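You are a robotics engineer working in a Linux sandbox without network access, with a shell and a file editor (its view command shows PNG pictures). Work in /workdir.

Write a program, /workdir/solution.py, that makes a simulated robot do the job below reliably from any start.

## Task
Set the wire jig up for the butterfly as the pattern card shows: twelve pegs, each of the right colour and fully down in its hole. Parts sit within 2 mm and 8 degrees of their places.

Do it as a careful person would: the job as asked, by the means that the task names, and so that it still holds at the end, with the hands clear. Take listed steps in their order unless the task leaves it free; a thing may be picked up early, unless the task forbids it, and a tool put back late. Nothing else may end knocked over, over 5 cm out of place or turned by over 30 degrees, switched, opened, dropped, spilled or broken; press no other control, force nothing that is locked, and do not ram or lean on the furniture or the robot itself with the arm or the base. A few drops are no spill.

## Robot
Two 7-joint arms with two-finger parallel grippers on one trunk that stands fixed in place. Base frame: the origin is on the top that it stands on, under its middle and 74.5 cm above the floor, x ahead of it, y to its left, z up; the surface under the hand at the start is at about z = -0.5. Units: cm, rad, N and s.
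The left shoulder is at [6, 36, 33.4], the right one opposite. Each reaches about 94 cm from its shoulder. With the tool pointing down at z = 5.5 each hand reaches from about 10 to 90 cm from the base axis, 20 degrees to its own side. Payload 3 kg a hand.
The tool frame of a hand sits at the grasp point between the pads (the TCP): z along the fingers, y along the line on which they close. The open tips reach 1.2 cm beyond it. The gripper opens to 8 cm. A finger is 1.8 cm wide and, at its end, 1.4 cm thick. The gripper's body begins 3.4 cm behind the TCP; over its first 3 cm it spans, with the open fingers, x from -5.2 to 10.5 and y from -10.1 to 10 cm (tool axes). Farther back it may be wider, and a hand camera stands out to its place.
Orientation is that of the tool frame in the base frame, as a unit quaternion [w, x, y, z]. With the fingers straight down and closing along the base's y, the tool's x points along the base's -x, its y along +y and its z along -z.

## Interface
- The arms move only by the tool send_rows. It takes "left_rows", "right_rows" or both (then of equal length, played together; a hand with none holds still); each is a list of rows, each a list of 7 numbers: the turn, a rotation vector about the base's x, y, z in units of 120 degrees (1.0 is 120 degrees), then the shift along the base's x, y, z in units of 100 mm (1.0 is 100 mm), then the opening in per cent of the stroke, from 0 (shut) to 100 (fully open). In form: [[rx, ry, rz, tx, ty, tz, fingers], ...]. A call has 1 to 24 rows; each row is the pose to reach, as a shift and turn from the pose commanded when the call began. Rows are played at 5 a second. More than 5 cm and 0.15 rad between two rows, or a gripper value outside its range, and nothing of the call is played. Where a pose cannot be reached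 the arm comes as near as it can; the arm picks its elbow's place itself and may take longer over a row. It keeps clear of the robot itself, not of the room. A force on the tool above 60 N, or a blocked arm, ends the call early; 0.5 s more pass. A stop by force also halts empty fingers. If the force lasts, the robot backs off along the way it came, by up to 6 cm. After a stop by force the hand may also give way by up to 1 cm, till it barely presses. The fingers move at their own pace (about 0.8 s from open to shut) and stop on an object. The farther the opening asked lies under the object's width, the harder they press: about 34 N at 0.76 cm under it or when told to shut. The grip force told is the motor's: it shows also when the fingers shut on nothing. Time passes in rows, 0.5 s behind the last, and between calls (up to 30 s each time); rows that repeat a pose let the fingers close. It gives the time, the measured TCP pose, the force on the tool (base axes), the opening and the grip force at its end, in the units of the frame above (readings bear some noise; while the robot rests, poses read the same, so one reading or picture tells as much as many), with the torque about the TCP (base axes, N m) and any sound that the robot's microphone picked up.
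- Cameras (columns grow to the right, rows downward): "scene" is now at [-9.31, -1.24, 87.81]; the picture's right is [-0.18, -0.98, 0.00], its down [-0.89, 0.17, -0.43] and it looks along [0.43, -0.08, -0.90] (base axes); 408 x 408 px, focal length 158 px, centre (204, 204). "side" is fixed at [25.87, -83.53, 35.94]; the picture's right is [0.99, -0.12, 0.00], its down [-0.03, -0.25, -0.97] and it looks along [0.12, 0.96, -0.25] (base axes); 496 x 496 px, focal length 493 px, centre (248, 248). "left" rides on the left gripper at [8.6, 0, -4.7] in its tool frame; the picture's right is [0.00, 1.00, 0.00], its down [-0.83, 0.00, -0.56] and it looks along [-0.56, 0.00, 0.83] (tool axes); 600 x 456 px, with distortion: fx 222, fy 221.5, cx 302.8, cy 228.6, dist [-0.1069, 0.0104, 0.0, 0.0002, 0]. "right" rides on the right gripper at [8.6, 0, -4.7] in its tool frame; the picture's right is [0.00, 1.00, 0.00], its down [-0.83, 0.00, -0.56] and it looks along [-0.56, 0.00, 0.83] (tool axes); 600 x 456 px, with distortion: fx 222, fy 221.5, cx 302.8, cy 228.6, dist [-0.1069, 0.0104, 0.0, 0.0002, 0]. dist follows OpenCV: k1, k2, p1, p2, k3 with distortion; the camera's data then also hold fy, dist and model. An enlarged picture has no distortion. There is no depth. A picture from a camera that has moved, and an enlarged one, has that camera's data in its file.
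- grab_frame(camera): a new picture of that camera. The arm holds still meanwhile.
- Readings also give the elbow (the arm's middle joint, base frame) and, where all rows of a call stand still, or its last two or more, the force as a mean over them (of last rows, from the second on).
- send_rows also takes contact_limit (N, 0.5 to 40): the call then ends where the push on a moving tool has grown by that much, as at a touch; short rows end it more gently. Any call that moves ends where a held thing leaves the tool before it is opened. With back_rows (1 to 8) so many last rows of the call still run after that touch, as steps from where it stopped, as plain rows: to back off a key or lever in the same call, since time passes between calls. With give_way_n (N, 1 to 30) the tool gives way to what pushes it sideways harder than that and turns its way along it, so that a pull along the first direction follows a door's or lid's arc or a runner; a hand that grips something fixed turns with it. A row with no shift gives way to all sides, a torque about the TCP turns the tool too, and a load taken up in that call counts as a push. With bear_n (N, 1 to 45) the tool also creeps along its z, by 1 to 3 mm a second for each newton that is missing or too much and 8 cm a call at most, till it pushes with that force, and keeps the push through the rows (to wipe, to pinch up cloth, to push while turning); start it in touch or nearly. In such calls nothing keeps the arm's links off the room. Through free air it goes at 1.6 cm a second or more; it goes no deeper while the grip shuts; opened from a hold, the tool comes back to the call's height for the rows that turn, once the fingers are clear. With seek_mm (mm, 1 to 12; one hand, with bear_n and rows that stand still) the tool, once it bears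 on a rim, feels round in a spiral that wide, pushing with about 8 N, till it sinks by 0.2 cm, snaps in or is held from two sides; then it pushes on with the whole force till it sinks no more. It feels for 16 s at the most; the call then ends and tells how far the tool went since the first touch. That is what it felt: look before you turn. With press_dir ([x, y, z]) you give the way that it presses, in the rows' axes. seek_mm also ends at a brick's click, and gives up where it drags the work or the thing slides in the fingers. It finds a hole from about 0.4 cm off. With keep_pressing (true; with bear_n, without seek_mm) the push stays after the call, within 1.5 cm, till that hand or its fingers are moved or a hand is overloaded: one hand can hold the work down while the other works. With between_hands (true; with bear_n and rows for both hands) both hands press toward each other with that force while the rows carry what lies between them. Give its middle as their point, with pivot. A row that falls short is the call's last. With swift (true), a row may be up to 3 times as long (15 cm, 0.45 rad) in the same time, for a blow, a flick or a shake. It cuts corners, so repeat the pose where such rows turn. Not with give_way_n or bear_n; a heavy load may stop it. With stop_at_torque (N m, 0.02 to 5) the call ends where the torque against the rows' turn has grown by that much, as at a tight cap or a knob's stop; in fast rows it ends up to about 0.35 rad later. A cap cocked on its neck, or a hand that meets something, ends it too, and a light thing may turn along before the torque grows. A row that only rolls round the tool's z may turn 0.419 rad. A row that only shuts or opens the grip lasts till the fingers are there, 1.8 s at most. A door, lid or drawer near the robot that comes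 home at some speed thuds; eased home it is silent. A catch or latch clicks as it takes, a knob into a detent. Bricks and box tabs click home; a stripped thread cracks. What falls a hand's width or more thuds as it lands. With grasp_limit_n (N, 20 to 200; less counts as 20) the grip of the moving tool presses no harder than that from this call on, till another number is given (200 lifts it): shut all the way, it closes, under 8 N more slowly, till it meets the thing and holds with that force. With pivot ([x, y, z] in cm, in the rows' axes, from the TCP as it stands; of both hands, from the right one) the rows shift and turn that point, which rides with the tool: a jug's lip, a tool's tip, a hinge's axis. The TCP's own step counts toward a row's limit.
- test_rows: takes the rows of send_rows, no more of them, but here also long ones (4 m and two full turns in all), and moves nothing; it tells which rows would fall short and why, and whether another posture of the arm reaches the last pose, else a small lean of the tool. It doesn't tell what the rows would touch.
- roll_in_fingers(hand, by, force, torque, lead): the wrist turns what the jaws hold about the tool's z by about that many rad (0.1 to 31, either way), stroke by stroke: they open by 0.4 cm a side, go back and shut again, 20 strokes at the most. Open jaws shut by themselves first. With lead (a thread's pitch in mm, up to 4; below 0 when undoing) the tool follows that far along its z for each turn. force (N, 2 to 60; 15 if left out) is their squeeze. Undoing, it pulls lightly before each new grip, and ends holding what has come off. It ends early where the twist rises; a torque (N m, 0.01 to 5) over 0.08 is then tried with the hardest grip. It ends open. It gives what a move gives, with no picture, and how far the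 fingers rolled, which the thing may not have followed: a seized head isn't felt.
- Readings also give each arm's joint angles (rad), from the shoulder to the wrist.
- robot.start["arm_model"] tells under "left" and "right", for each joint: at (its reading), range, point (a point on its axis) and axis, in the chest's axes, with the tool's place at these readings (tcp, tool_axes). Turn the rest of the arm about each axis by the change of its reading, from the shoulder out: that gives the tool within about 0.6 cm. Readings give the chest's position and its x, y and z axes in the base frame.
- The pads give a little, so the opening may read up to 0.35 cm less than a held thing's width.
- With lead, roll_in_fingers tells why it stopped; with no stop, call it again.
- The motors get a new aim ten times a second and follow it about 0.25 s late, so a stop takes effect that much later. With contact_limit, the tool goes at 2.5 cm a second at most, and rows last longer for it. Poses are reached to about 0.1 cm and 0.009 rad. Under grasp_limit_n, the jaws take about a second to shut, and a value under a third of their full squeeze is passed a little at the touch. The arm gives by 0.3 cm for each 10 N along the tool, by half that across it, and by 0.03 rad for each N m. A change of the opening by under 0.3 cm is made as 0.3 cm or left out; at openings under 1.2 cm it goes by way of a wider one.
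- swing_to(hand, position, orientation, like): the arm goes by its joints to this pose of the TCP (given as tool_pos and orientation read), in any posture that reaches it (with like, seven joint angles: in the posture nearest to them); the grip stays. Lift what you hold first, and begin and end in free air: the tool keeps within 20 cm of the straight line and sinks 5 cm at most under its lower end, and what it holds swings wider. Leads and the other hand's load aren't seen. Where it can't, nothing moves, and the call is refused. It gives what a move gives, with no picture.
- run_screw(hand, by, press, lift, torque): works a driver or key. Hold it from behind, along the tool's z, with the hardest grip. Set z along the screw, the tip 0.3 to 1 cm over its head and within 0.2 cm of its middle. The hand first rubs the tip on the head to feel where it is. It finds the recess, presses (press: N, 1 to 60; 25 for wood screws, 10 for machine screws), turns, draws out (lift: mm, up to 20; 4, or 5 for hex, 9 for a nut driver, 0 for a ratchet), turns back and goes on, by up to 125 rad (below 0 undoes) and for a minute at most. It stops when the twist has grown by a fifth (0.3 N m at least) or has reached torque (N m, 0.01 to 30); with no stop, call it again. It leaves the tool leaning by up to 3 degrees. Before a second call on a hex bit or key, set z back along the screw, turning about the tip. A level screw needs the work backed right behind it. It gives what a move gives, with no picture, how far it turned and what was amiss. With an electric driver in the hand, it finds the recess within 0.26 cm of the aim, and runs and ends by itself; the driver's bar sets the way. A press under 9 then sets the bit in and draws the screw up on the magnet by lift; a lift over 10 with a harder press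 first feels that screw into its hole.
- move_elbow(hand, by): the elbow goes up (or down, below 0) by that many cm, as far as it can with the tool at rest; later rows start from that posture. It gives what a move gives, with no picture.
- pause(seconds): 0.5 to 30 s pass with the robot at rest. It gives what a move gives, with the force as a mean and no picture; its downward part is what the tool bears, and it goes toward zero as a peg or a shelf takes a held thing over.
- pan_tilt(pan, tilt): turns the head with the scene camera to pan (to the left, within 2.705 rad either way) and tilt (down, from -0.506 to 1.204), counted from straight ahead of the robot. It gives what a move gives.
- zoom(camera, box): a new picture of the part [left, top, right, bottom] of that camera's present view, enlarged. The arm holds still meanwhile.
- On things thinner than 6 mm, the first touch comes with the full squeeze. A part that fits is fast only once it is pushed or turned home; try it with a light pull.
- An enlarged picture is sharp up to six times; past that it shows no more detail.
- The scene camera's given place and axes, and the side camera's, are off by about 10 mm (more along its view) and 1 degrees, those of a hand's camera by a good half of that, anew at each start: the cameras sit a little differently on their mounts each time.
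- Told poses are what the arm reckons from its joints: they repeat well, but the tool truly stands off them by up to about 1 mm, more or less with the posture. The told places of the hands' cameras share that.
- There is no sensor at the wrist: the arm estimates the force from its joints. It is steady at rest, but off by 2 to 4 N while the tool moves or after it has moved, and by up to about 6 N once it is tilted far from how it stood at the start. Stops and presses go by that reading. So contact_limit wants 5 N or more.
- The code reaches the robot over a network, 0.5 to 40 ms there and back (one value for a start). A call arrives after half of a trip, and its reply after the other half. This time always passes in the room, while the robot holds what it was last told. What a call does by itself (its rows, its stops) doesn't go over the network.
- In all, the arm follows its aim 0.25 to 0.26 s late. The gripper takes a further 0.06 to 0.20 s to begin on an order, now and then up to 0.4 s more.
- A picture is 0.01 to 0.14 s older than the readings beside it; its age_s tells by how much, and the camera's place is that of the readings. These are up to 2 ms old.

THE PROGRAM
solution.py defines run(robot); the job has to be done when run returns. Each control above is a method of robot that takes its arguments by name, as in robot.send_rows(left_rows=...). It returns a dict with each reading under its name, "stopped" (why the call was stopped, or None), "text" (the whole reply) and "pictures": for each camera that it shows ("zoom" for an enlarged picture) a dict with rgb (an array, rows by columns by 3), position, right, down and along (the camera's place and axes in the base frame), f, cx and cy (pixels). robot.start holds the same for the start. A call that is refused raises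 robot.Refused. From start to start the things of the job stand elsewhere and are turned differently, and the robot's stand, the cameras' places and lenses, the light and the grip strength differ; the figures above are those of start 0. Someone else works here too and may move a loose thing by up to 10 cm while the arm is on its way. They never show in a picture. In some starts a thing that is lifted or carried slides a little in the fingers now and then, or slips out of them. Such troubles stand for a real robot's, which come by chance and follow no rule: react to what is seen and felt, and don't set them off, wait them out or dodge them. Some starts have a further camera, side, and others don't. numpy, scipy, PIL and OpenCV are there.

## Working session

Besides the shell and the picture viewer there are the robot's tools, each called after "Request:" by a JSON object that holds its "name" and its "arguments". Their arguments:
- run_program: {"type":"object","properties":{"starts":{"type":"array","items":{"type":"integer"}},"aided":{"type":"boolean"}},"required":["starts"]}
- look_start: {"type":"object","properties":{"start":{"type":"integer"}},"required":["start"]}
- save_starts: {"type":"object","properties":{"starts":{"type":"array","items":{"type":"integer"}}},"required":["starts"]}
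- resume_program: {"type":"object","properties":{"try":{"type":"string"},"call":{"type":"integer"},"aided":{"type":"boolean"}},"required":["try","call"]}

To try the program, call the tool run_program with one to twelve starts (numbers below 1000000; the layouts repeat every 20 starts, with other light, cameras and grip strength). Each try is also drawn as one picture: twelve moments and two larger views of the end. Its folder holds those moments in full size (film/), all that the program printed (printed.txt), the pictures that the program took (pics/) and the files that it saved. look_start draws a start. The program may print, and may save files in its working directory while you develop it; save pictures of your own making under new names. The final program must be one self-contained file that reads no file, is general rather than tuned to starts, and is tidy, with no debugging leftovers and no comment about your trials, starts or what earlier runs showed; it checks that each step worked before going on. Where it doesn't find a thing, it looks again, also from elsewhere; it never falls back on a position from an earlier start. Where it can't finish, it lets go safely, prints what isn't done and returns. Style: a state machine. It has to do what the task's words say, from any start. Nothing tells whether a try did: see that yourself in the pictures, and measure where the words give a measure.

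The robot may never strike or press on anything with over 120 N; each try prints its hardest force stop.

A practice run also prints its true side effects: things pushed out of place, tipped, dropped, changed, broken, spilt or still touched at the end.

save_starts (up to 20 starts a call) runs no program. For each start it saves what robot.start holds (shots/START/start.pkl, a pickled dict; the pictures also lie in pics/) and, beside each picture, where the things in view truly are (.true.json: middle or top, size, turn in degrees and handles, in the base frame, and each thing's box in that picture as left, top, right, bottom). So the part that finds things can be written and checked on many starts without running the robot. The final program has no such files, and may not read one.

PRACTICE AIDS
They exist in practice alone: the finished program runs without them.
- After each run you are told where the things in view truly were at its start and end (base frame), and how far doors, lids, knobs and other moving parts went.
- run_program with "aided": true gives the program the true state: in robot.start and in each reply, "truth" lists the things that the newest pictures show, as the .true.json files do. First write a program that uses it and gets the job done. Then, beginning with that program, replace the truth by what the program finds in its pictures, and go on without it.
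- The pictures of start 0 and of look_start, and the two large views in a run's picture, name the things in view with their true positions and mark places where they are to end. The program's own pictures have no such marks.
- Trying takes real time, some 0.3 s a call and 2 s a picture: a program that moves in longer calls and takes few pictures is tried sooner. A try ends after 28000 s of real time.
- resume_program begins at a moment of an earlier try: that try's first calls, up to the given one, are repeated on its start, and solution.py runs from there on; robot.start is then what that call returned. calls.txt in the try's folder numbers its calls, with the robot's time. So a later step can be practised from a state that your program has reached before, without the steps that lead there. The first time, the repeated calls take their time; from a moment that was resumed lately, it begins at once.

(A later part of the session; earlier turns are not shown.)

```bash
cd /workdir && cat src/c_pegs.py
```

```text
# ---------------------------------------------------------------------------- pegs and board

def edge_gaps(view, peg, coarse):
    """Points round the peg's outline, their normals, and how far out the picture has the edge.

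    The coarse edge is where the peg's colour ends, the fine one where colours change most.
    """
    points, normals = peg.outline(view.place)
    steps = np.linspace(-1, 1, 31) * (0.7 if coarse else 0.15 + 1.5 * view.pixel(peg.middle))
    samples = points[:, None] + steps[:, None] * normals[:, None]
    if coarse:
        evidence = np.cumsum(view.sample(view.masks[peg.colour], samples) - 0.4, axis=1)
    else:
        evidence = length(ndimage.gaussian_filter(view.sample(view.shades, samples), (0.7, 1.2, 0),
                                                  order=(0, 1, 0), mode="nearest"))
    best = evidence.argmax(1)
    found = (best > 0) & (best < len(steps) - 1) & (evidence.max(1) > 0.02)
    return points[found], normals[found], steps[best[found]]


def fit_peg(views, peg, freedoms, coarse_rounds=4):
    """Fits the peg to its edges. Freedoms are the shifts and turns that it may take, to scale."""
    for coarse in [True] * coarse_rounds + [False] * 3:
        system = []
        for view in views:
            points, normals, gaps = edge_gaps(view, peg, coarse)
            effects = np.hstack([normals, np.cross(points - peg.middle, normals)]) @ freedoms.T
            tolerance = (0.1 if coarse else 0.01) + view.pixel(peg.middle) / 2
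            system.append(np.column_stack([effects, gaps]) / tolerance)
        effects, gaps = np.vstack(system)[:, :-1], np.vstack(system)[:, -1]
        weights = np.ones(len(gaps))
        for _ in range(6):
            x = np.linalg.solve(effects.T * weights @ effects + np.eye(len(freedoms)),
                                effects.T * weights @ gaps)
            weights = 1 / (1 + (effects @ x - gaps) ** 2)
        shift, rotation = np.split(x @ freedoms, 2)
        peg = Peg(peg.colour, peg.middle + shift, turn(rotation) @ peg.axis)
    return peg


def agreement(view, peg, coarse=False):
    """The share of the peg's outline that the picture bears out; none without its colour."""
    points, _ = peg.outline(view.place)
    inner = peg.middle + (points - peg.middle)[:, None] * np.array([[0.3], [0.6], [0.8]])
    if view.sample(view.masks[peg.colour], inner).mean() < 0.35:
        return 0.0
    gaps = edge_gaps(view, peg, coarse)[2]
    tolerance = (0.25 if coarse else 0.04) + 0.7 * view.pixel(peg.middle)
    return np.sum(np.abs(gaps) < tolerance) / len(points)


def end_support(view, peg):
    """How strong the edges are, from 0 to 1, along the upper and lower end of the outline."""
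    points, normals = peg.outline(view.place)
    shades = view.sample(view.shades, points + np.reshape([-0.06, 0.06], (2, 1, 1)) * normals)
    return np.average(np.minimum(length(shades[0] - shades[1]) / 0.6, 1),
                      weights=normals[:, 2] ** 2)


def stem_evidence(view, peg):
    """Above zero if the stem shows where it would be, below if it does not, zero if it is hidden.

    From its own end it shows as a mark on the head's plain face, from the side as a rod.
    """
    sight = unit(view.place - peg.tip)
    if sight @ peg.axis > 0.45:
        radii = np.linspace(0, peg.radius - 0.22 - 2 * view.pixel(peg.tip), 6)[1:, None, None]
        face = view.sample(view.shades, peg.shoulder + radii * (CIRCLE @ across(peg.axis)))
        return min(np.percentile(length(face - np.median(face, (0, 1))), 90) - 0.35, 0.3)
    spine = peg.shoulder + np.outer(np.linspace(0.15, 0.9, 9), peg.axis)
    sideways = np.outer(np.linspace(-0.42, 0.42, 15), unit(np.cross(peg.axis, sight)))
    shades = view.sample(view.shades, spine[:, None] + sideways)
    contrast = length(shades[:, 4:-4, None] - shades[:, None, [0, -1]]).min(2).mean(1)
    sight_lines = spine[:, None] + np.outer(np.arange(0.8, 4, 0.2), sight)
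    clear = (peg.distance(sight_lines).min(1) > 0) & view.shows(spine)
    return min(np.percentile(contrast[clear], 30) - 0.3, 0.3) if clear.sum() >= 4 else 0.0


def stands(views, wanted, slack):
    """Whether the views show a peg where this one is wanted."""
    peg = fit_peg(views, wanted, SHIFTS[:len(views) + 1], 0)
    return (np.median([agreement(view, peg) for view in views]) > 0.45
            and length(peg.middle - wanted.middle) < slack)


def measure_peg(views, guess):
    """Fits a peg in whatever way it lies, and sees at which end its stem is."""
    def merit(fit):
        return np.mean([agreement(view, fit) for view in views])

    colour = guess.colour
    free = max((fit_peg(views, Peg(colour, guess.middle, axis), ANY_WAY, 7)
                for axis in (guess.axis, (1, 0, 0), (1, 1, 0), (0, 1, 0), (-1, 1, 0))), key=merit)
    bonuses = {free: 0, fit_peg(views, Peg(colour, guess.middle), SHIFTS): 0.08}
    if abs(free.axis[2]) < 0.4:
        bonuses[fit_peg(views, Peg(colour, free.middle, free.axis * FLAT), LEVEL, 0)] = 0.08
    peg = max(bonuses, key=lambda fit: merit(fit) + bonuses[fit])
    peg = max(peg, peg.reversed(), key=lambda way: sum(stem_evidence(view, way) for view in views)
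              - 0.01 * way.axis[2])
    return fit_peg(views, peg, SHIFTS, 0)


def crossings(views, colour):
    """Where the lines of sight to patches of this colour from two places meet, with both lines."""
    lines = [(view.place, ray) for view in views for ray in view.rays(view.patches(colour))]
    for (a, ray_a), (b, ray_b) in itertools.combinations(lines, 2):
        if length(a - b) > 5 and ray_a @ ray_b < 0.99:
            s, t = np.linalg.lstsq(np.column_stack([ray_a, -ray_b]), b - a, rcond=None)[0]
            if min(s, t) > 12 and length(a + s * ray_a - b - t * ray_b) < 0.5:
                yield (a + s * ray_a + b + t * ray_b) / 2, [(a, ray_a), (b, ray_b)]


def find_pegs(views, possible):
    """All pegs that the views show at places that are possible."""
    pegs = []
    for colour in RADIUS:
        def votes(crossing):
            return sum(int(view.sample(view.masks[colour], crossing[0][None, None])[0, 0])
                       for view in views)

        found = []
        candidates = [crossing for crossing in crossings(views, colour) if possible(crossing[0])]
        for point, lines in sorted(candidates, key=votes, reverse=True):
            if any(length(np.cross(peg.middle - eye, ray)) < peg.radius
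                   for peg in found for eye, ray in lines):
                continue
            peg = measure_peg([view for view in views if view.shows(point, 0)], Peg(colour, point))
            if (sum(agreement(view, peg, coarse=True) > 0.6 for view in views) >= 2
                    and all(other.distance(peg.middle) > 0 for other in found)):
                found.append(peg)
        pegs += found
    return pegs


def find_board(views, jig):
    """The board under the jig and the two wooden blocks on it, found by the blocks' tops."""
    cell, top_z = 0.25, jig.board_z + BLOCK_SIZE[2]
    flat = np.stack(np.meshgrid(np.arange(-150, 151), np.arange(-80, 81), 0), -1)[:, :, 0] * cell
    outside = Slab([BLOCK_OFFSET, 0, 0], 0, BLOCK_SIZE).outside(np.abs(flat[48:-48, 54:-54]))
    template = np.select([outside < 0, outside < 1.25], [0.5, -1]).astype(np.float32)
    woodiness = [view.masks["wood"] * view.smooth[..., 0] for view in views]
    square = np.stack(np.meshgrid(np.arange(-170, 171), np.arange(-170, 171), 0), -1)[:, :, 0] * cell
    origin = np.array([*jig.top[:2], top_z])
    plan = np.mean([view.sample(wood, origin + square) for view, wood in zip(views, woodiness)], 0)
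    matches = []
    for yaw in np.radians(np.arange(0, 180, 0.5)):
        points = flat @ turn(yaw * UP).T
        turned = cv2.remap(plan, (points[..., :2] / cell + 170).astype(np.float32), None, cv2.INTER_LINEAR)
        _, score, _, (x, y) = cv2.minMaxLoc(cv2.matchTemplate(turned, template, cv2.TM_CCORR))
        matches.append((score, yaw, origin + points[y + 32, x + 96]))
    _, yaw, middle = max(matches, key=lambda match: match[0])
    board = Slab(middle - BLOCK_SIZE[2] * UP, yaw, BOARD_SIZE)
    return [board] + [Slab(middle + side * BLOCK_OFFSET * board.axes[:, 0], yaw, BLOCK_SIZE)
                      for side in (-1, 1)]
```

```bash
cd /workdir && cat src/d_arms.py src/e_plan.py
```

```text
# ---------------------------------------------------------------------------- arms

class Pose:
    """A pose of the tool: pointing down, pitched about its closing line (camera up), then yawed."""

    def __init__(self, place, yaw=0.0, pitch=0.0):
        self.place, self.yaw, self.pitch = np.array(place, float), yaw, pitch
        self.axes = turn(yaw * UP) @ turn([0, pitch, 0]) * (-1, 1, -1)

    def shifted(self, shift):
        return Pose(self.place + shift, self.yaw, self.pitch)

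    def raised(self, height):
        return self.shifted(height * UP)

    def not_below(self, z):
        return self.raised(max(z - self.place[2], 0))

    def backed(self, distance):
        return self.shifted(-distance * self.axes[:, 2])

    def carries(self, points):
        return self.place + points @ self.axes.T


def hand_points(opening):
    """Points on the fingers and on the gripper's body, in the tool's frame."""
    points = []
    for z in np.linspace(FINGER_TIP, -3.4, 11):
        thickness = np.interp(-z, (0.6, 2.1, 3.4), (1.4, 2.6, 5.0))
        points += [(x, side * (opening / 2 + y), z) for side in (-1, 1)
                   for x in np.linspace(-0.5, 0.5, 4) * FINGER_WIDTH
                   for y in np.linspace(0, thickness, 4)]
    points += [(x, y, -3.4) for x in np.linspace(-5.2, 10.5, 17) for y in np.linspace(-10, 10, 21)]
    points += itertools.product((-5.2, 10.5), (-10, 0, 10), (-8, -14))
    return np.array(points)


class Arm:
    """One arm with its gripper and camera. Both arms share the newest readings."""

    def __init__(self, robot, name, readings):
        self.robot, self.name, self.readings = robot, name, readings
        self.side = 1 if name == "left" else -1
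        self.shoulder = self.own(SHOULDER)
        self.mount, self.calibrated = np.zeros(6), False
        self.white = self.zoom_white = np.ones(3)
        self.opening, self.slack = FULL_OPENING, np.zeros(3)
        self.held = None
        self.parked = self.rested = False

    def own(self, place):
        """A place given for the left arm, on this arm's side."""
        return np.array(place, float) * (1, self.side, 1)

    def reading(self, what):
        return np.array(self.readings[f"{self.name}_{what}"], float)

    def call(self, control, **arguments):
        try:
            reply = getattr(self.robot, control)(**arguments)
        except self.robot.Refused as refusal:
            raise Setback(str(refusal)) from refusal
        self.readings.update(reply)
        self.rested = control == "pause" or self.rested and control not in ("send_rows", "swing_to")
        return reply

    @property
    def frame(self):
        """The tool's measured place and axes."""
        return (self.reading("tool_pos"),
                Rotation.from_quat(np.roll(self.reading("orientation"), -1)).as_matrix())

    @property
    def pose(self):
        place, axes = self.frame
        return Pose(place, heading(axes[:, 1]) - np.pi / 2, np.arctan2(axes[2, 0], -axes[2, 2]))

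    @property
    def empty(self):
        """Whether the fingers are too close together for any peg."""
        return self.reading("width") < 0.8

    def points(self):
        """Points on the hand and on what it holds, in the tool's frame."""
        load = [self.held.rims, self.held.tip] if self.held else []
        return np.vstack([hand_points(max(self.opening, self.reading("width"))), *load])

    def easy_yaw(self, place):
        """The yaw at which the last joint is in the middle of its range."""
        return heading(place - self.shoulder) - self.side * np.pi / 4

    def twist(self, pose):
        return wrap(pose.yaw - self.easy_yaw(pose.place))

    def span(self, place):
        return length((place - self.shoulder)[..., :2])

    def reaches(self, place):
        return NEAREST < self.span(place) < FARTHEST

    def roomy(self, pose):
        """The pose, moved outward as far as needed to keep the elbow from behind the shoulder."""
        wrist = pose.backed(WRIST).place
        needed = 6 + np.sqrt(max(FOREARM ** 2 - (ELBOW_HEIGHT - wrist[2]) ** 2, 0))
        outward = unit((wrist - self.shoulder) * FLAT)
        return pose.shifted(outward * max(max(needed, NEAREST) - self.span(wrist), 0))

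    def steps(self, poses, stride=4.5, angle=0.13):
        """The way from where the tool is through these poses, in steps that fit a row."""
        wound = self.side * (self.reading("joint angles")[6] + np.pi / 4)
        twists = [wound + wrap(self.twist(self.pose) - wound), *map(self.twist, poses)]
        corners = np.array([[*pose.place, self.easy_yaw(pose.place) + twist, pose.pitch]
                            for pose, twist in zip((self.pose, *poses), twists)])
        steps = []
        for a, b in zip(corners, corners[1:]):
            count = int(max(length((b - a)[:3]) / stride, length((b - a)[3:]) / angle)) + 1
            steps += [Pose(x[:3], *x[3:]) for x in np.linspace(a, b, count + 1)[1:]]
        return steps

    def rows(self, poses):
        place, axes = self.frame
        rows, last = [], np.zeros(3)
        for pose in poses:
            rotation = Rotation.from_matrix(pose.axes @ axes.T).as_rotvec()
            if length(rotation - last) > np.pi:
                rotation -= 2 * np.pi * unit(rotation)
            rows.append([*rotation / np.radians(120), *(pose.place - place - self.slack) / 10,
                         100 * self.opening / FULL_OPENING])
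            last = rotation
        return {f"{self.name}_rows": np.array(rows).tolist()}

    def play(self, poses, **options):
        """Sends the poses as rows, and gives the reason if they were stopped.

        Rows count from the commanded place; the slack is how far that lies from the measured one.
        """
        stopped = self.call("send_rows", **self.rows(poses), **options)["stopped"]
        gap = poses[-1].place - self.pose.place
        self.slack = gap * (0 if stopped or length(gap) > 0.3 else 0.6)
        if self.held and self.empty:
            raise Setback(f"the {self.held.colour} peg has slipped out of the fingers")
        return stopped

    def can_go(self, *poses):
        rows = self.rows(self.steps(poses, stride=25, angle=1.0))
        return "every row is in reach" in self.call("test_rows", **rows)["text"]

    def is_at(self, pose):
        place, axes = self.frame
        return length(place - pose.place) < 0.8 and length(axes - pose.axes).max() < 0.06

    def go(self, *poses):
        """Goes through the poses; it is a setback if the tool does not get there."""
        steps = self.steps(poses, 2.0 if self.held else 4.5)
        for first in range(0, len(steps), MOST_ROWS):
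            part = steps[first:first + MOST_ROWS]
            stopped = self.play(part)
            if stopped or not self.is_at(part[-1]):
                raise Setback(stopped or f"the {self.name} hand did not get to its place")

    def feel(self, pose, stride=0.5, force=8):
        """Goes gently toward the pose, and tells whether something stopped the tool."""
        stride = max(stride, length(pose.place - self.pose.place) / MOST_ROWS)
        return bool(self.play(self.steps([pose], stride), contact_limit=force))

    def stay(self, **options):
        rows = [[0, 0, 0, 0, 0, 0, float(100 * self.opening / FULL_OPENING)]]
        self.call("send_rows", **{f"{self.name}_rows": rows}, **options)

    def set_opening(self, opening):
        self.opening = opening
        self.stay()

    def shut_on(self, peg, width):
        """Shuts the fingers on the peg, and notes how it sits between them."""
        self.set_opening(0)
        if not min(2 * peg.radius, width) - 0.4 < self.reading("width") < width + 0.2:
            raise Setback(f"the fingers did not close on the {peg.colour} peg")
        self.held = peg.relative_to(*self.frame)
        if abs(self.held.axis[1]) < 0.5:
            self.held = Peg(peg.colour, self.held.middle * (1, 0, 1), self.held.axis * (1, 0, 1))

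    def release(self):
        self.held = None
        self.set_opening(min(self.reading("width") + 0.9, FULL_OPENING))

    def swing(self, pose):
        """Goes by the joints, to the posture with the elbow up and turned a little inward."""
        like = [-self.side * heading(pose.place - self.shoulder) - ELBOW_TURN, 0, ELBOW_TURN, 2.3,
                0, 0.9, self.side * self.twist(pose) - np.pi / 4]
        orientation = np.roll(Rotation.from_matrix(pose.axes).as_quat(), 1)
        reply = self.call("swing_to", hand=self.name, position=pose.place.tolist(),
                          orientation=orientation.tolist(), like=np.array(like).tolist())
        self.slack = np.zeros(3)
        if reply["stopped"]:
            raise Setback(reply["stopped"])

    @property
    def wound_up(self):
        """Whether the posture has drifted so far that the elbow could swing out to the side."""
        return not -0.55 < self.reading("joint angles")[2] - ELBOW_TURN < 0.5

    def look(self, at=None, radius=2.8):
        """A picture from the hand's camera at rest, enlarged to a sphere if one is given."""
        if not self.rested:
            self.call("pause", seconds=0.5)
        if at is None:
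            picture = self.call("grab_frame", camera=self.name)["pictures"][self.name]
            return View(picture, self.mount, self.white)
        view = self.camera()
        rim = view.project(at + radius * CIRCLE @ across(at - view.place))
        half = np.clip(np.ptp(rim, axis=0) / view.size, 1 / 6, 1).max() * view.size / 2
        middle = np.clip((rim.min(0) + rim.max(0)) / 2, half, view.size - half)
        box = np.round([*middle - half, *middle + half]).astype(int).tolist()
        picture = self.call("zoom", camera=self.name, box=box)["pictures"]["zoom"]
        return View(picture, self.mount, self.zoom_white)

    def camera(self):
        """The hand's camera where it is now, to work out what it would show."""
        place, axes = self.frame
        picture = dict(self.robot.start["pictures"][self.name], position=place + axes @ CAMERA_PLACE)
        picture.update({name: axes @ axis for name, axis in CAMERA_AXES.items()})
        return View(picture, self.mount, self.white)


# ---------------------------------------------------------------------------- planning

Grasp = namedtuple("Grasp", "pose width opening cost")


class Scene:
    """What is known to stand on the table."""

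    def __init__(self):
        self.jig = self.card = None
        self.slabs, self.loose, self.filled = [], [], set()

    def seated(self, node, colour=None):
        """A peg that is fully down in this hole."""
        return Peg(colour or self.card.pattern[node], self.jig.hole(node) + HEAD / 2 * UP)

    def pegs(self):
        return self.loose + [self.seated(node) for node in self.filled]

    def open_holes(self, colour=None):
        return [node for node, wanted in self.card.pattern.items()
                if node not in self.filled and colour in (None, wanted)]

    def could_hold_peg(self, point):
        """Whether the head of a peg that rests on something could be at this point."""
        support = max((slab.top[2] for slab in (self.jig, *self.slabs) if slab.outside(point) < 2),
                      default=self.jig.table_z)
        return (self.jig.table_z < point[2] < support + 2.9 and self.card.distance(point) > 0.2
                and length(point - self.jig.top) < 55)

    def ceiling(self):
        """The height above which only the card stands."""
        return max([self.jig.top[2] + HEAD] + [max(peg.rims[:, 2].max(), peg.tip[2])
                                               for peg in self.loose]) + 0.7

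    def room(self, points, floor=-np.inf):
        """How far the points keep from the card, the pegs and whatever rises above the floor."""
        things = self.pegs() + [slab for slab in (self.jig, *self.slabs) if slab.top[2] > floor]
        return min(self.card.distance(points).min() - 0.4,
                   min((thing.distance(points).min() for thing in things), default=np.inf))

    def free_spots(self):
        """Places on the bare table where a peg can lie with room all round, the handiest first."""
        spots = np.array([(x, y, self.jig.table_z)
                          for x in range(8, 42, 3) for y in range(-42, 24, 3)])
        free = np.min([thing.distance(spots) for thing in (self.card, *self.pegs())], 0) > 7
        free &= np.min([slab.outside(spots) for slab in (self.jig, *self.slabs)], 0) > 3.5
        free &= length(np.abs(spots[:, :2]) - SHOULDER[:2]) > 23
        return sorted(spots[free], key=lambda spot: length(spot - LAYING_PLACE))


def grasps(peg):
    """The ways to take a peg from above, each with what it costs in firmness or in extra work."""
    def add(tips, yaw, width, cost, pitch=0.0):
        pose = Pose(tips, yaw, pitch).raised(FINGER_TIP + 0.6 * pitch)
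        ways.extend(Grasp(pose, width, round(width + play, 1), cost + 0.2 * (1 - play))
                    for play in (1, 0.5))

    ways = []
    if abs(peg.axis[2]) > np.cos(MOST_LEAN):
        top, depths = (peg.crown, (1.65, 1.2, SHARE)) if peg.upright else (peg.shoulder, (SHARE,))
        for depth, yaw in itertools.product(depths, YAWS):
            add(top - depth * UP, yaw, 2 * peg.radius, 0.3 * (1.65 - depth) + 0.1 * abs(yaw))
        return ways
    sink, along = min(0.8, peg.radius - 0.15) * UP, heading(-peg.axis)
    add(peg.shoulder - sink, along, 2 * peg.radius, 0 if abs(peg.axis[2]) < 0.25 else 0.6)
    for skew, shift in itertools.product(YAWS, (0, -0.35, 0.35, -0.65, 0.65)):
        axes = turn((along + skew) * UP)
        x, y, _ = ((peg.profile - peg.middle) @ axes).T
        between = y[np.abs(x - shift) < FINGER_WIDTH / 2]
        tips = peg.middle - sink + axes @ (shift, (between.min() + between.max()) / 2, 0)
        cost = 0.45 + 0.4 * abs(shift) + 0.3 * abs(np.sin(skew)) + 0.5 * abs(np.sin(2 * skew))
        for pitch in (0, 0.5):
            add(tips, along + skew, np.ptp(between), cost + pitch, pitch)
    return ways


def lean(held):
    """The angle from the fingers' direction to the stem of a held peg, toward the camera."""
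    return np.arctan2(held.axis[0], held.axis[2])


def seat_pose(held, hole, yaw):
    """The pose that has the held peg upright and fully down in the hole."""
    pose = Pose(hole, yaw, -lean(held))
    return pose.shifted(-pose.axes @ held.shoulder)


def laying_pose(held, spot, direction):
    """The pose that lays the held peg's shoulder on the spot, its stem in this direction."""
    pitch = 0 if abs(held.axis[1]) > 0.5 else np.clip(-lean(held) % np.pi - np.pi / 2, -0.2, 0.5)
    pose = Pose(spot, direction - heading(Pose(spot, 0, pitch).axes @ held.axis), pitch)
    points = pose.carries(np.vstack([hand_points(0), held.rims, held.tip]))
    return pose.raised(spot[2] - points[:, 2].min()).shifted(-pose.axes @ held.shoulder * FLAT)


def offer_pose(held, meeting, distance):
    """The pose that holds the peg's crown this far before the level fingers of the other hand.

    It is None if too little of the crown stands out from the fingers that hold it.
    """
    apart = FINGER_TIP + FINGER_WIDTH / 2 + 0.3
    x, _, z = held.crown + 0.5 * held.axis
    pose = Pose(meeting.backed(-distance).place, meeting.yaw + np.pi)
    if abs(lean(held) - np.pi / 2) < MOST_LEAN and x < -1.3:
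        return pose.shifted(-pose.axes @ (-apart, 0, z))
    if abs(lean(held)) > np.pi - MOST_LEAN and z > 1.6:
        return pose.shifted(-pose.axes @ (x - 0.4, 0, apart))
    return None
```

```bash
cd /workdir && cat src/f_job.py
```

```text
# ---------------------------------------------------------------------------- the job

class State(Enum):
    CLEAR = auto()
    FIND_JIG = auto()
    READ_CARD = auto()
    CALIBRATE = auto()
    SURVEY = auto()
    SEARCH = auto()
    CHOOSE = auto()
    INSPECT = auto()
    GRIP = auto()
    HAND_OVER = auto()
    LAY_DOWN = auto()
    INSERT = auto()
    VERIFY = auto()
    RECOVER = auto()
    FINISH = auto()
    DONE = auto()


class Job:
    """The state machine. Each state is the method of its name and gives the next state."""

    def __init__(self, robot):
        readings = dict(robot.start)
        self.arm, self.other = Arm(robot, "left", readings), Arm(robot, "right", readings)
        self.scene = Scene()
        self.peg = self.node = None
        self.views, self.trouble_spots = [], []
        self.setbacks = self.picks = self.searches = self.misses = 0
        self.surveyed = False

    def run(self):
        state = State.CLEAR
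        while state is not State.DONE:
            try:
                state = getattr(self, state.name.lower())()
            except Setback as setback:
                print(f"{state.name}: {setback}")
                self.setbacks += 1
                state = State.RECOVER if self.setbacks < MOST_SETBACKS else State.FINISH

    # ------------------------------------------------------------------------ states

    def clear(self):
        """Takes both hands up and out of the way."""
        for arm in (self.other, self.arm):
            arm.go(arm.pose.not_below(38))
            arm.swing(Pose(arm.own(PARK)))
            arm.parked = True
        return State.FIND_JIG

    def find_jig(self):
        """Looks from one place after another until the jig and its lettering are seen."""
        scene = self.scene
        for arm, place in itertools.product(self.usable_arms(), OVERVIEWS):
            self.use(arm)
            self.view_from(Pose(arm.own(place)))
            level = scene.jig.top[2] if scene.jig else JIG_SIZE[2]
            sighting = find_jig(arm.look(), level)
            if not sighting and scene.jig:
                sighting = find_jig(arm.look(scene.jig.top, 17), level)
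            if sighting:
                scene.jig = sighting.jig
                if not arm.calibrated:
                    arm.white = jig_white(arm.look(), scene.jig)
                    arm.zoom_white = jig_white(arm.look(scene.jig.top, 13), scene.jig)
                return State.READ_CARD
        return State.FINISH

    def read_card(self):
        """Reads the pattern, and where the card stands."""
        for arm, (place, pitch) in itertools.product(self.usable_arms(), CARD_VIEWS):
            self.use(arm)
            self.view_from(Pose(arm.own(place), 0, pitch))
            card = find_card(arm.look(), self.scene.jig.table_z)
            if card:
                self.scene.card = card
                break
        if not self.scene.card:
            return State.FINISH
        return State.SURVEY if self.arm.calibrated and self.other.calibrated else State.CALIBRATE

    def calibrate(self):
        """Finds how a camera sits on its hand, from pictures of the jig's holes."""
        if self.arm.calibrated:
            self.use(self.other)
            return State.FIND_JIG
        arm, top = self.arm, self.scene.jig.top
        sightings = []
        for offset, yaw, pitch in (((0, 0, 24), 0, 0), ((0, 0, 13), 0.9, 0), ((3, -5, 9), 0, 0),
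                                   ((0, 0, 13), -0.9, 0), ((2, -2, 13), -1.0, 0.5)):
            self.travel(arm.roomy(Pose(top + arm.own(offset), arm.side * yaw, pitch)))
            sightings.append(find_jig(arm.look(), top[2]))
        if sum(sighting is None for sighting in sightings) > 1:
            raise Setback("the jig's holes were not seen from all sides")
        mount, jig, misfit = fit_mount([sighting for sighting in sightings if sighting])
        if misfit > 0.6:
            raise Setback("the pictures of the jig do not fit together")
        arm.mount, arm.calibrated, self.scene.jig = mount, True, jig
        if not self.other.calibrated:
            self.use(self.other)
        return State.FIND_JIG

    def survey(self):
        """Finds the loose pegs, and sees whether those that were set still stand in their holes."""
        arm, scene = self.arm, self.scene
        wide, close = [], []
        for offset in ((-4, -14, 19), (-3, 9, 19), (6, -2, 19)):
            self.view_from(Pose(scene.jig.top + arm.own(offset), 0, 0.25))
            wide.append(arm.look())
            close.append(arm.look(scene.jig.top + UP, 11.5))
        scene.slabs = find_board(wide, scene.jig)
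        scene.loose = find_pegs(wide + close, scene.could_hold_peg)
        self.follow_jig(close[-1])
        scene.filled = {node for node in scene.filled if stands(close, scene.seated(node), 0.35)}
        pegs, scene.loose = scene.loose, []
        self.add_loose(pegs)
        self.surveyed = True
        return State.CHOOSE

    def search(self):
        """Looks over the whole table for pegs that are missing."""
        self.searches += 1
        for arm in self.usable_arms():
            self.use(arm)
            views = []
            for place, pitch in SEARCH_VIEWS:
                with suppress(Setback):
                    self.view_from(Pose(arm.own(place), 0, pitch))
                    views.append(arm.look())
            self.add_loose(find_pegs(views, self.scene.could_hold_peg))
        return State.CHOOSE

    def choose(self):
        """Decides what is to become of the peg in the hand, or which peg to take next."""
        held = self.arm.held
        if held:
            self.misses += 1
            if self.misses > 3 or abs(held.axis[1]) > 0.5:
                return State.LAY_DOWN
            return State.INSERT if abs(lean(held)) < MOST_LEAN else State.HAND_OVER
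        options = [(peg, arm) for peg in self.scene.loose for arm in (self.arm, self.other)
                   if self.scene.open_holes(peg.colour) and arm.reaches(peg.middle)
                   and self.troubles(peg) < 4]
        if options and self.picks < MOST_PICKS:
            self.peg, arm = min(options, key=lambda option: self.rank(*option))
            self.use(arm)
            self.scene.loose.remove(self.peg)
            self.picks, self.misses = self.picks + 1, 0
            return State.INSPECT
        if not self.surveyed:
            return State.SURVEY
        return State.SEARCH if self.scene.open_holes() and self.searches < 3 else State.FINISH

    def inspect(self):
        """Measures the chosen peg from both sides and from close by."""
        arm, scene = self.arm, self.scene
        self.trouble_spots.append(self.peg.middle)
        grasp = self.plan_grasp(lift=5)
        arm.opening, self.views = grasp.opening, []
        for aside, height in ((8, 13), (-8, 13), (0, 5)):
            place = grasp.pose.shifted(aside * grasp.pose.axes[:, 1]).raised(height)
            way = self.route(arm.roomy(place) if aside else place)
            if way:
                arm.go(*way)
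                self.views.append(arm.look(self.peg.middle, 3.2))
        if len(self.views) < 2:
            raise Setback(f"the {self.peg.colour} peg cannot be seen from two sides")
        self.peg = measure_peg(self.views, self.peg)
        *earlier, newest = [agreement(view, self.peg) > 0.4 for view in self.views]
        if not (newest and any(earlier)):
            raise Setback(f"the {self.peg.colour} peg is not where it was seen")
        for node in scene.open_holes(self.peg.colour):
            if self.peg.tilt < 0.1 and length(self.peg.middle - scene.seated(node).middle) < 0.2:
                scene.filled.add(node)
                self.trouble_spots.pop()
                return State.CHOOSE
        return State.GRIP

    def grip(self):
        """Goes onto the peg, measures it once more between the fingers, takes it and lifts it."""
        arm, peg = self.arm, self.peg
        grasp = self.plan_grasp(lift=0)
        arm.opening, self.surveyed = grasp.opening, False
        self.travel(grasp.pose.raised(2))
        if arm.feel(grasp.pose):
            if arm.pose.place[2] - grasp.pose.place[2] > 0.3:
                raise Setback(f"the fingers met something on the way to the {peg.colour} peg")
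            arm.go(arm.pose.raised(0.1))
        arm.shut_on(fit_peg([*self.views, arm.look(peg.middle)], peg, SHIFTS, 0), grasp.width)
        self.rise(arm)
        self.trouble_spots.pop()
        return State.CHOOSE

    def hand_over(self):
        """Passes the peg to the other hand, which is held level to take it by its crown."""
        giver, taker = self.arm, self.other
        meeting = self.plan_meeting()
        waiting = meeting and offer_pose(giver.held, meeting, 6)
        if not waiting:
            return State.LAY_DOWN
        self.withdraw(giver)
        giver.swing(waiting)
        self.unpark(taker)
        taker.opening = 2 * giver.held.radius + 1.2
        taker.go(Pose(taker.pose.place, meeting.yaw), meeting)
        try:
            self.pass_peg(meeting)
        finally:
            self.other.release()
            giver.go(waiting)
        self.park(self.other)
        return State.CHOOSE

    def lay_down(self):
        """Puts the peg on a free part of the table, where it can be taken in a better way."""
        arm = self.arm
        pose = self.plan_laying()
        self.travel(pose.raised(2))
        arm.feel(pose.raised(-0.4), stride=0.3, force=6)
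        arm.release()
        self.rise(arm)
        return State.SURVEY

    def insert(self):
        """Carries the peg to its hole, looks at both once more and pushes it home."""
        def height():
            return arm.pose.place[2] - seat.place[2]

        arm, scene = self.arm, self.scene
        self.node, seat = self.plan_seat()
        self.travel(seat.raised(4))
        self.follow_jig(arm.look())
        may_seek = self.check_hold() and self.misses > 1
        seat = seat_pose(arm.held, scene.jig.hole(self.node), seat.yaw)
        if arm.feel(seat.raised(STEM + 0.5)):
            raise Setback(f"something is in the way above hole {hole_name(self.node)}")
        touched = arm.feel(seat.raised(-0.6), stride=0.2)
        for force in (18, 30):
            if height() > STEM - 0.1 and may_seek:
                arm.stay(bear_n=10, seek_mm=4, press_dir=[0, 0, -1])
            if 0.2 < height() <= STEM - 0.1:
                arm.feel(seat.raised(-1.2), stride=0.15, force=force)
        if not touched or arm.empty:
            raise Setback(f"the peg did not come to rest in hole {hole_name(self.node)}")
        if height() > 0.5:
            self.rise(arm)
            return State.CHOOSE
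        self.peg = scene.seated(self.node, arm.held.colour)
        arm.release()
        self.surveyed = False
        return State.VERIFY

    def verify(self):
        """Sees whether the peg stands fully down in the hole, crown up."""
        arm, scene = self.arm, self.scene
        scene.loose.append(self.peg)
        arm.go(arm.pose.raised(5))
        self.follow_jig(arm.look())
        peg = scene.seated(self.node, self.peg.colour)
        view = arm.look(peg.middle)
        if not stands([view], peg, slack=0.2) or stem_evidence(view, peg.reversed()) > 0:
            raise Setback(f"the peg does not stand in hole {hole_name(self.node)}")
        if self.node in scene.card.pattern:
            scene.loose.pop()
            scene.filled.add(self.node)
        return State.CHOOSE

    def recover(self):
        """Draws the hands back, so that everything can be looked at anew."""
        for arm in (self.other, self.arm):
            if arm.opening == 0 and (not arm.held or arm.empty):
                arm.release()
        self.park(self.other)
        self.unpark(self.arm)
        self.withdraw(self.arm)
        return State.FIND_JIG

    def finish(self):
        """Lets go, takes the hands clear and tells what is left undone."""
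        for step in (self.recover, lambda: self.arm.held and self.lay_down(),
                     lambda: self.park(self.arm)):
            with suppress(Setback):
                step()
        if not self.scene.card:
            print("Not done: the jig or the pattern card was not found, so no peg is set.")
        elif self.scene.open_holes():
            print("Not done:", ", ".join(f"{self.scene.card.pattern[node]} peg in {hole_name(node)}"
                                         for node in self.scene.open_holes()))
        else:
            print("All pegs are set as the card shows.")
        return State.DONE

    # ------------------------------------------------------------------------ deciding

    def usable_arms(self):
        return [self.arm] if self.arm.held else [self.arm, self.other]

    def troubles(self, peg):
        """How often taking a peg at this place has not led on."""
        return sum(length(spot - peg.middle) < 1.5 for spot in self.trouble_spots)

    def rank(self, peg, arm):
        """Pegs in the way come first, then those that could topple; hands change seldom."""
        scene = self.scene
        upright = peg.upright
        setter = arm if upright else self.other if arm is self.arm else self.arm
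        direct = any(setter.reaches(scene.jig.hole(node)) for node in scene.open_holes(peg.colour))
        stored = any(block.outside(peg.middle) < 0 for block in scene.slabs[1:])
        own_side = arm.side * (peg.middle - scene.jig.top)[1] > 0
        return (self.troubles(peg), scene.jig.outside(peg.middle) > 0, not direct,
                own_side != self.troubles(peg) % 2, arm is not self.arm, not upright, stored,
                peg.middle[0])

    def gets_to(self, pose):
        """Whether the hand can come down to this pose, with some play toward the other arm's foot."""
        arm = self.arm
        hub = arm.own(HUB)
        nearer = pose.shifted(0.7 * unit((self.other.shoulder - pose.place) * FLAT))
        return abs(arm.twist(pose)) < 2.9 and arm.can_go(
            Pose(hub, arm.pose.yaw), Pose(hub, pose.yaw), nearer.raised(7), nearer, pose)

    def plan_grasp(self, lift):
        """The best way to take the chosen peg, of those that are free down to this lift."""
        def room(grasp, height):
            points = grasp.pose.raised(height).carries(shapes[grasp.opening])
            return self.scene.room(points, floor=self.peg.lowest() + 0.4)

        ways, tried = grasps(self.peg), set()
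        shapes = {opening: hand_points(opening) for opening in {grasp.opening for grasp in ways}}
        for grasp in sorted(ways, key=lambda grasp: grasp.cost - min(room(grasp, 0), 0.5)):
            if room(grasp, lift) > 0.05 and grasp.pose not in tried:
                if self.gets_to(grasp.pose):
                    return grasp
                tried.add(grasp.pose)
        raise Setback(f"there is no room to take the {self.peg.colour} peg")

    def plan_laying(self):
        """The pose for laying the held peg down, so that it can be taken again by its shoulder."""
        arm, scene = self.arm, self.scene
        spots = filter(arm.reaches, scene.free_spots())
        for spot, yaw in itertools.product(spots, (0, -arm.side * np.pi / 2, np.pi)):
            poses = laying_pose(arm.held, spot, yaw + np.pi), Pose(spot, yaw).raised(FINGER_TIP)
            if all(scene.room(pose.carries(hand_points(4))) > 0.8 and self.gets_to(pose)
                   for pose in poses):
                return poses[0]
        raise Setback("there is no free place to lay the peg down")

    def plan_meeting(self):
        """The pose in which the other hand can wait for a peg, or None."""
        poses = [Pose(self.other.own(place), self.other.side * MEETING_YAW, -np.pi / 2)
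                 for place in MEETING_PLACES]
        return next((pose for pose in poses if self.scene.room(pose.carries(hand_points(4))) > 0),
                    None)

    def plan_seat(self):
        """The hole for the held peg and the hand's pose there.

        The hand fills the holes from its far side on. Where it gets to none of them, it takes a
        spare hole from which the other hand can carry on.
        """
        arm, scene, held = self.arm, self.scene, self.arm.held
        hole = scene.jig.hole
        points = np.vstack([hand_points(2 * held.radius + 0.8), held.rims])
        spare = [node for node in map(tuple, NODES.tolist()) if node not in scene.card.pattern]
        nodes = sorted(scene.open_holes(held.colour), key=lambda node: -arm.span(hole(node)))
        nodes += sorted(spare, key=lambda node: abs(hole(node)[1]) + abs(hole(node)[0] - GATE[0]) / 4)
        for node in (node for node in nodes if arm.reaches(hole(node))):
            poses = [seat_pose(held, hole(node), yaw) for yaw in YAWS]
            rooms = {pose: scene.room(pose.carries(points), floor=np.inf) for pose in poses
                     if abs(arm.twist(pose)) < 2.6}
            for pose in sorted(rooms, key=lambda pose: 0.1 * abs(pose.yaw) - min(rooms[pose], 0.5)):
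                if rooms[pose] > 0.3 and self.gets_to(pose):
                    return node, pose
        raise Setback(f"no hole is free for the {held.colour} peg")

    # ------------------------------------------------------------------------ checking

    def add_loose(self, pegs):
        for peg in pegs:
            if all(known.distance(peg.middle) > 0 for known in self.scene.pegs()):
                self.scene.loose.append(peg)

    def follow_jig(self, view):
        """Measures the jig anew in a picture that the hand has just taken."""
        arm = self.arm
        hand = cKDTree(arm.pose.carries(arm.points()))

        def hidden(holes):
            lines = holes[..., None, :] + ((view.place - holes)[..., None, :]
                                           * np.linspace(0, 0.72, 45)[:, None])
            gaps = [peg.distance(lines) for peg in self.scene.pegs()]
            return np.min([hand.query(lines, distance_upper_bound=1)[0] - 0.2, *gaps], (0, -1)) < 0.3

        jig = follow_jig(view, self.scene.jig, hidden)
        if jig is None:
            raise Setback("the jig is not where it was seen")
        self.scene.jig = jig

    def check_hold(self):
        """Follows a slide of the peg in the fingers, and tells whether it sits as is thought."""
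        arm = self.arm
        peg = arm.held.moved(*arm.frame)
        view = arm.look(peg.middle)
        slid = max((Peg(peg.colour, peg.middle + slide * UP, peg.axis) for slide in SLIDES),
                   key=lambda fit: end_support(view, fit))
        if end_support(view, slid) > end_support(view, peg) + 0.25:
            arm.held = slid.relative_to(*arm.frame)
        return end_support(view, slid) > 0.88

    # ------------------------------------------------------------------------ moving

    def use(self, arm):
        """Makes this the working arm, with the other one out of its way."""
        if arm is not self.arm:
            self.park(self.arm)
            self.arm, self.other = arm, self.arm
        self.unpark(arm)
        if arm.wound_up:
            self.withdraw(arm)

    def unpark(self, arm):
        if arm.parked:
            arm.parked = False
            arm.swing(Pose(arm.own(GATE)))

    def park(self, arm):
        if arm.parked:
            return
        if self.arm.parked or self.other.parked:
            self.withdraw(arm)
            arm.swing(Pose(arm.own(GATE)))
        else:
            arm.go(Pose(arm.own(GATE), arm.pose.yaw))
        arm.swing(Pose(arm.own(PARK)))
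        arm.parked = True

    def withdraw(self, arm):
        """Takes the hand up to the middle of the workplace, and the arm to its easy posture."""
        self.rise(arm)
        hub = Pose(arm.own(HUB))
        arm.go(arm.roomy(arm.pose.not_below(12)), Pose(hub.place, arm.pose.yaw), hub)
        arm.swing(hub)

    def safe_height(self, arm, pose):
        """The lowest height at which the hand, turned as in this pose, passes over all pegs."""
        if not self.scene.jig:
            return pose.place[2]
        return self.scene.ceiling() + pose.place[2] - pose.carries(arm.points())[:, 2].min()

    def rise(self, arm):
        """Lifts the hand clear of the pegs, and turns it down if it is held out for the other."""
        pose = arm.pose
        if pose.pitch < -0.55:
            arm.go(Pose(pose.place, pose.yaw))
        elif pose.place[2] < self.safe_height(arm, pose) - 0.2:
            arm.go(pose.not_below(self.safe_height(arm, pose)))

    def route(self, goal):
        """A way over the pegs and past the card to the goal, or to as near above it; or None."""
        arm, card = self.arm, self.scene.card
        self.rise(arm)
        start, goal = arm.pose, goal.not_below(self.safe_height(arm, goal))
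        ways = [[goal]]
        for z in (12, 20, 32):
            hub = arm.own((*HUB[:2], z))
            ways += [[start.not_below(z), *via, goal.not_below(z), goal]
                     for via in ([], [Pose(hub, start.yaw), Pose(hub, goal.yaw)])]
        points = arm.points()
        for way in ways:
            swept = np.vstack([pose.carries(points) for pose in arm.steps(way)])
            if (not card or card.distance(swept).min() > 0.3) and arm.can_go(*way):
                return way
        return None

    def travel(self, goal):
        way = self.route(goal)
        if not way:
            raise Setback(f"the {self.arm.name} hand finds no free way")
        self.arm.go(*way)

    def view_from(self, pose):
        if self.arm.wound_up:
            self.withdraw(self.arm)
        self.travel(self.arm.roomy(pose))

    def pass_peg(self, meeting):
        """Feeds the peg in between the waiting fingers, whose arm then becomes the working one."""
        giver, taker = self.arm, self.other
        for distance in (2, 0):
            self.check_hold()
            offer = offer_pose(giver.held, meeting, distance)
            if not offer or giver.feel(offer):
                raise Setback("the peg did not get between the fingers of the other hand")
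        taker.shut_on(giver.held.moved(*giver.frame), 2 * giver.held.radius)
        self.arm, self.other, self.misses = taker, giver, 0


def run(robot):
    Job(robot).run()
```

```bash
cd /workdir && ls dev runs | head -120; cat dev/drop.py dev/hooks.py dev/tr.sh dev/t_f.py dev/ed.py dev/check.py
```

```text
dev:
base.py
build.sh
calls.py
check.py
drop.py
e1.py
e2.py
e3.py
e4.py
e5.py
e6.py
e7.py
e8.py
ed.py
elbow.py
hooks.py
joints.py
kin.py
load.py
logger.py
loose.py
mc.py
moved.py
pix.pkl
sheet.py
show.py
t_cal.py
t_ch.py
t_col.py
t_f.py
t_geo.py
t_h.py
t_h2.py
t_h3.py
t_i.py
t_p.py
t_pix.py
t_pix2.py
t_s.py
t_sheet.py
t_st.py
t_sv.py
t_v.py
t_z.py
tr.sh
txt.py
x1.py
zw.pkl

runs:
003_start3
004_start0
005_start8
005_start9
007_start1
007_start5
008_start1
008_start5
009_start10
009_start13
009_start14
009_start16
009_start19
009_start27
009_start29
009_start3
009_start32
009_start8
010_start0
010_start16
011_start14
011_start16
011_start3
011_start5
011_start8
011_start9
012_start1
012_start12
012_start14
012_start19
012_start3
012_start5
012_start8
012_start9
013_start40
013_start42
013_start44
013_start46
013_start47
013_start49
013_start50
013_start51
013_start53
013_start55
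013_start57
013_start58
014_start40
015_start60
015_start65
015_start69
015_start70
015_start72
015_start73
016_start69
017_start69
017_start81
017_start83
017_start87
017_start88
017_start94
017_start97
017_start99

def prepare(job, robot, say):
    rng = np.random.default_rng(int(abs(robot.start['left_tool_pos'][0]) * 100) + int(robot.start['pictures']['left']['rgb'].sum()))
    when = {int(rng.integers(1, 5)), int(rng.integers(6, 9)), int(rng.integers(10, 13)), int(rng.integers(14, 17))}
    go = Arm.go
    def go_(self, *poses):
        if self.held and job.picks in when and robot.tag == 'insert':
            when.discard(job.picks)
            steps = self.steps(poses, 2.0); k = int(rng.integers(0, len(steps))) + 1
            self.play(steps[:min(k, 22)])
            self.set_opening(self.reading('width') + 0.5); self.stay(); self.set_opening(0)
            print('DROPPED', self.held.colour, self.pose.place)
            raise Setback('the held thing left the tool')
        go(self, *poses)
    Arm.go = go_

import builtins, copy
def run(robot):
    robot = Logged(robot); job = Job(robot); out = open('trace.txt', 'w', buffering=1)
    def say(*a): builtins.print(robot.n, *a, file=out)
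    def both(*a): say('!!', *a); builtins.print(robot.n, *[str(x)[:170] for x in a])
    globals()['print'] = both
    def near(p):
        T = [t for t in robot.truth or [] if t['name'] == p.colour + ' jig peg']; c = p.middle + p.axis * STEM / 2
        if not T: return c
        t = min(T, key=lambda t: length(c - t['centre'])); return f"{c} err {c - t['centre']} tilt {np.degrees(p.tilt):.0f}/{t['tilt']}"
    def wrap_(name, state):
        f = getattr(job, name)
        def g(*a, **k):
            if state:
                robot.tag = name; say(name.upper(), job.arm.name, 't', job.arm.readings['time'])
                robot.note('state', {}, dict(arm=job.arm.name, arms={x.name: (x.mount, x.white, x.zoom_white, x.held and (x.held.colour, x.held.middle, x.held.axis)) for x in (job.arm, job.other)},
                           jig=job.scene.jig and (job.scene.jig.top, job.scene.jig.yaw), peg=job.peg and (job.peg.colour, job.peg.middle, job.peg.axis), filled=set(job.scene.filled),
                           loose=[(p.colour, p.middle, p.axis) for p in job.scene.loose], card=job.scene.card and (job.scene.card.middle, job.scene.card.axes, job.scene.jig.table_z, job.scene.card.pattern)))
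            r = f(*a, **k); s = job.scene
            if name in ('find_jig', 'follow_jig', 'calibrate'): say('   jig', s.jig.top, round(np.degrees(s.jig.yaw), 2))
            if name in ('survey', 'search'):
                say('   filled', len(s.filled), 'loose', len(s.loose))
                for p in s.loose: say('     ', p.colour, near(p))
            if name == 'inspect': say('   peg', job.peg.colour, near(job.peg), job.peg.axis, np.array([agreement(v, job.peg) for v in job.views]))
            if name == 'plan_grasp': say('   grasp', r.pose.place, round(np.degrees(r.pose.yaw)), r.pose.pitch, r.width, r.opening, round(r.cost, 2))
            if name == 'plan_seat': say('   seat', hole_name(r[0]), r[1].place, round(np.degrees(r[1].yaw)))
            if name == 'check_hold': say('   hold', r, job.arm.held.middle, near(job.arm.held.moved(*job.arm.frame)))
            return r
        setattr(job, name, g)
    for st in State:
        if st is not State.DONE: wrap_(st.name.lower(), True)
    for name in ('plan_grasp', 'plan_seat', 'check_hold', 'follow_jig'): wrap_(name, False)
    stands_ = stands
    def stands__(views, wanted, slack):
        r = stands_(views, wanted, slack)
        if not r or robot.tag == 'verify':
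            p = fit_peg(views, wanted, SHIFTS[:len(views) + 1], 0); say('   set', r, p.colour, p.middle - wanted.middle, np.array([agreement(v, p) for v in views]), round(stem_evidence(views[0], wanted.reversed()), 2))
        return r
    globals()['stands'] = stands__
    feel = Arm.feel
    def feel_(self, pose, *a, **k):
        r = feel(self, pose, *a, **k); say('   feel', r, self.pose.place - pose.place, self.reading('ft_force')); return r
    Arm.feel = feel_
    if 'prepare' in globals(): prepare(job, robot, say)
    job.run()
#!/bin/sh
# tr.sh run from to
sed 's/np.float64//g; s/array//g' /workdir/runs/$1/trace.txt | awk -v a=$2 -v b=$3 '$1>=a && $1<=b' | grep -v CHOOSE | cut -c1-170
exec(open('/workdir/dev/load.py').read())
class R: pass
def job_at(L,n0):
    for e in L:
        n,tag,name,kw,rep=e
        if name=='state': st=rep
        elif 'left_tool_pos' in rep: rd=rep
        if n==n0 and name!='state': break
    r=R(); r.start=L[0][4]; j=Job(r); j.arm.readings.update(rd)
    if st['arm']!=j.arm.name: j.arm,j.other=j.other,j.arm
    for a in (j.arm,j.other):
        a.mount,a.white,a.zoom_white,h=st['arms'][a.name]; a.held=h and Peg(*h); a.opening=0 if h else a.reading('width')
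    s=j.scene; s.jig=st['jig'] and Jig(*st['jig']); s.card=st['card'] and Card(*st['card']); s.filled=st['filled']; s.loose=[Peg(*p) for p in st['loose']]; j.peg=st['peg'] and Peg(*st['peg'])
    a=j.arm if kw.get('camera')==j.arm.name else j.other
    v=View(pic(e),a.mount,a.zoom_white if name=='zoom' else a.white) if rep['pictures'] else None
    return j,v
if __name__=='__main__':
    L=load(sys.argv[1]); ims=[]
    fj=follow_jig
    def follow_jig(view,jig,hidden):
        holes = jig.hole(WIDE_NODES, COUNTERSINK)
        gaps, indices = cKDTree(view.on_level(view.spots, holes[0, 0, 2])).query(holes)
        in_sight = view.shows(holes, 8) & ~hidden(holes) & (unit(view.place - holes)[..., 2] > 0.5)
        found = in_sight & (gaps < 0.25)
        evidence = ndimage.convolve(2 * found - in_sight.astype(int), np.ones((7, 9), int))
        print((found&on_grid(WIDE_NODES)).sum(),evidence[10,10],evidence[3:-3,4:-4].max())
        im=cv2.resize(view.picture['rgb'],None,fx=1.5,fy=1.5)
        for h,s,f in zip(holes.reshape(-1,3),in_sight.ravel(),found.ravel()):
            if s: cv2.circle(im,tuple(((view.project(h)+.5)*1.5).astype(int).tolist()),6,(0,255,0) if f else (255,0,0),1)
        ims.append(im); return fj(view,jig,hidden)
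    for n in sys.argv[2:]:
        j,v=job_at(L,int(n))
        with suppress(Setback): j.follow_jig(v)
    tile(ims,2)
import re
def sub(f,a,b,c=1):
    s=open(f).read(); assert a in s,(f,a); open(f,'w').write(s.replace(a,b,c))
def between(f,a,b,new):
    s=open(f).read(); i=s.index(a); j=s.index(b,i+1); open(f,'w').write(s[:i]+new+s[j:])
A,B,C,D,E,F=['/workdir/src/'+x+'.py' for x in ('a_head','b_vision','c_pegs','d_arms','e_plan','f_job')]
import pickle,sys,numpy as np
PAT=dict(blue='B6 H6',red='C2 G2',green='A4 I4 E5 E3',yellow='D7 F7 A1 I1')
for run in sys.argv[1:]:
    with open(run+'/log.pkl','rb') as f:
        while True:
            try: n,tag,name,kw,rep=pickle.load(f)
            except EOFError: break
            T=rep.get('truth') or []
            if tag=='survey' and any(t['name']=='wire jig' for t in T) and name=='grab_frame': last=T
    j=next(t for t in last if t['name']=='wire jig'); best=[]
    for flip in (0,180):
        a=np.radians(j['yaw']+flip); R=np.array([[np.cos(a),-np.sin(a)],[np.sin(a),np.cos(a)]]); bad=[]
        for c,hs in PAT.items():
            for h in hs.split():
                p=np.r_[j['centre'][:2]+R@(2*(ord(h[0])-69),2*(int(h[1])-4)),j['centre'][2]+1.45]
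                if not any(t['name'].startswith(c) and np.linalg.norm((p-t['centre'])[:2])<0.3 and abs(p[2]-t['centre'][2])<0.11 and t['tilt']<4 for t in last): bad.append(h)
        best.append(bad)
    print(run,best[0] or 'ok')
```

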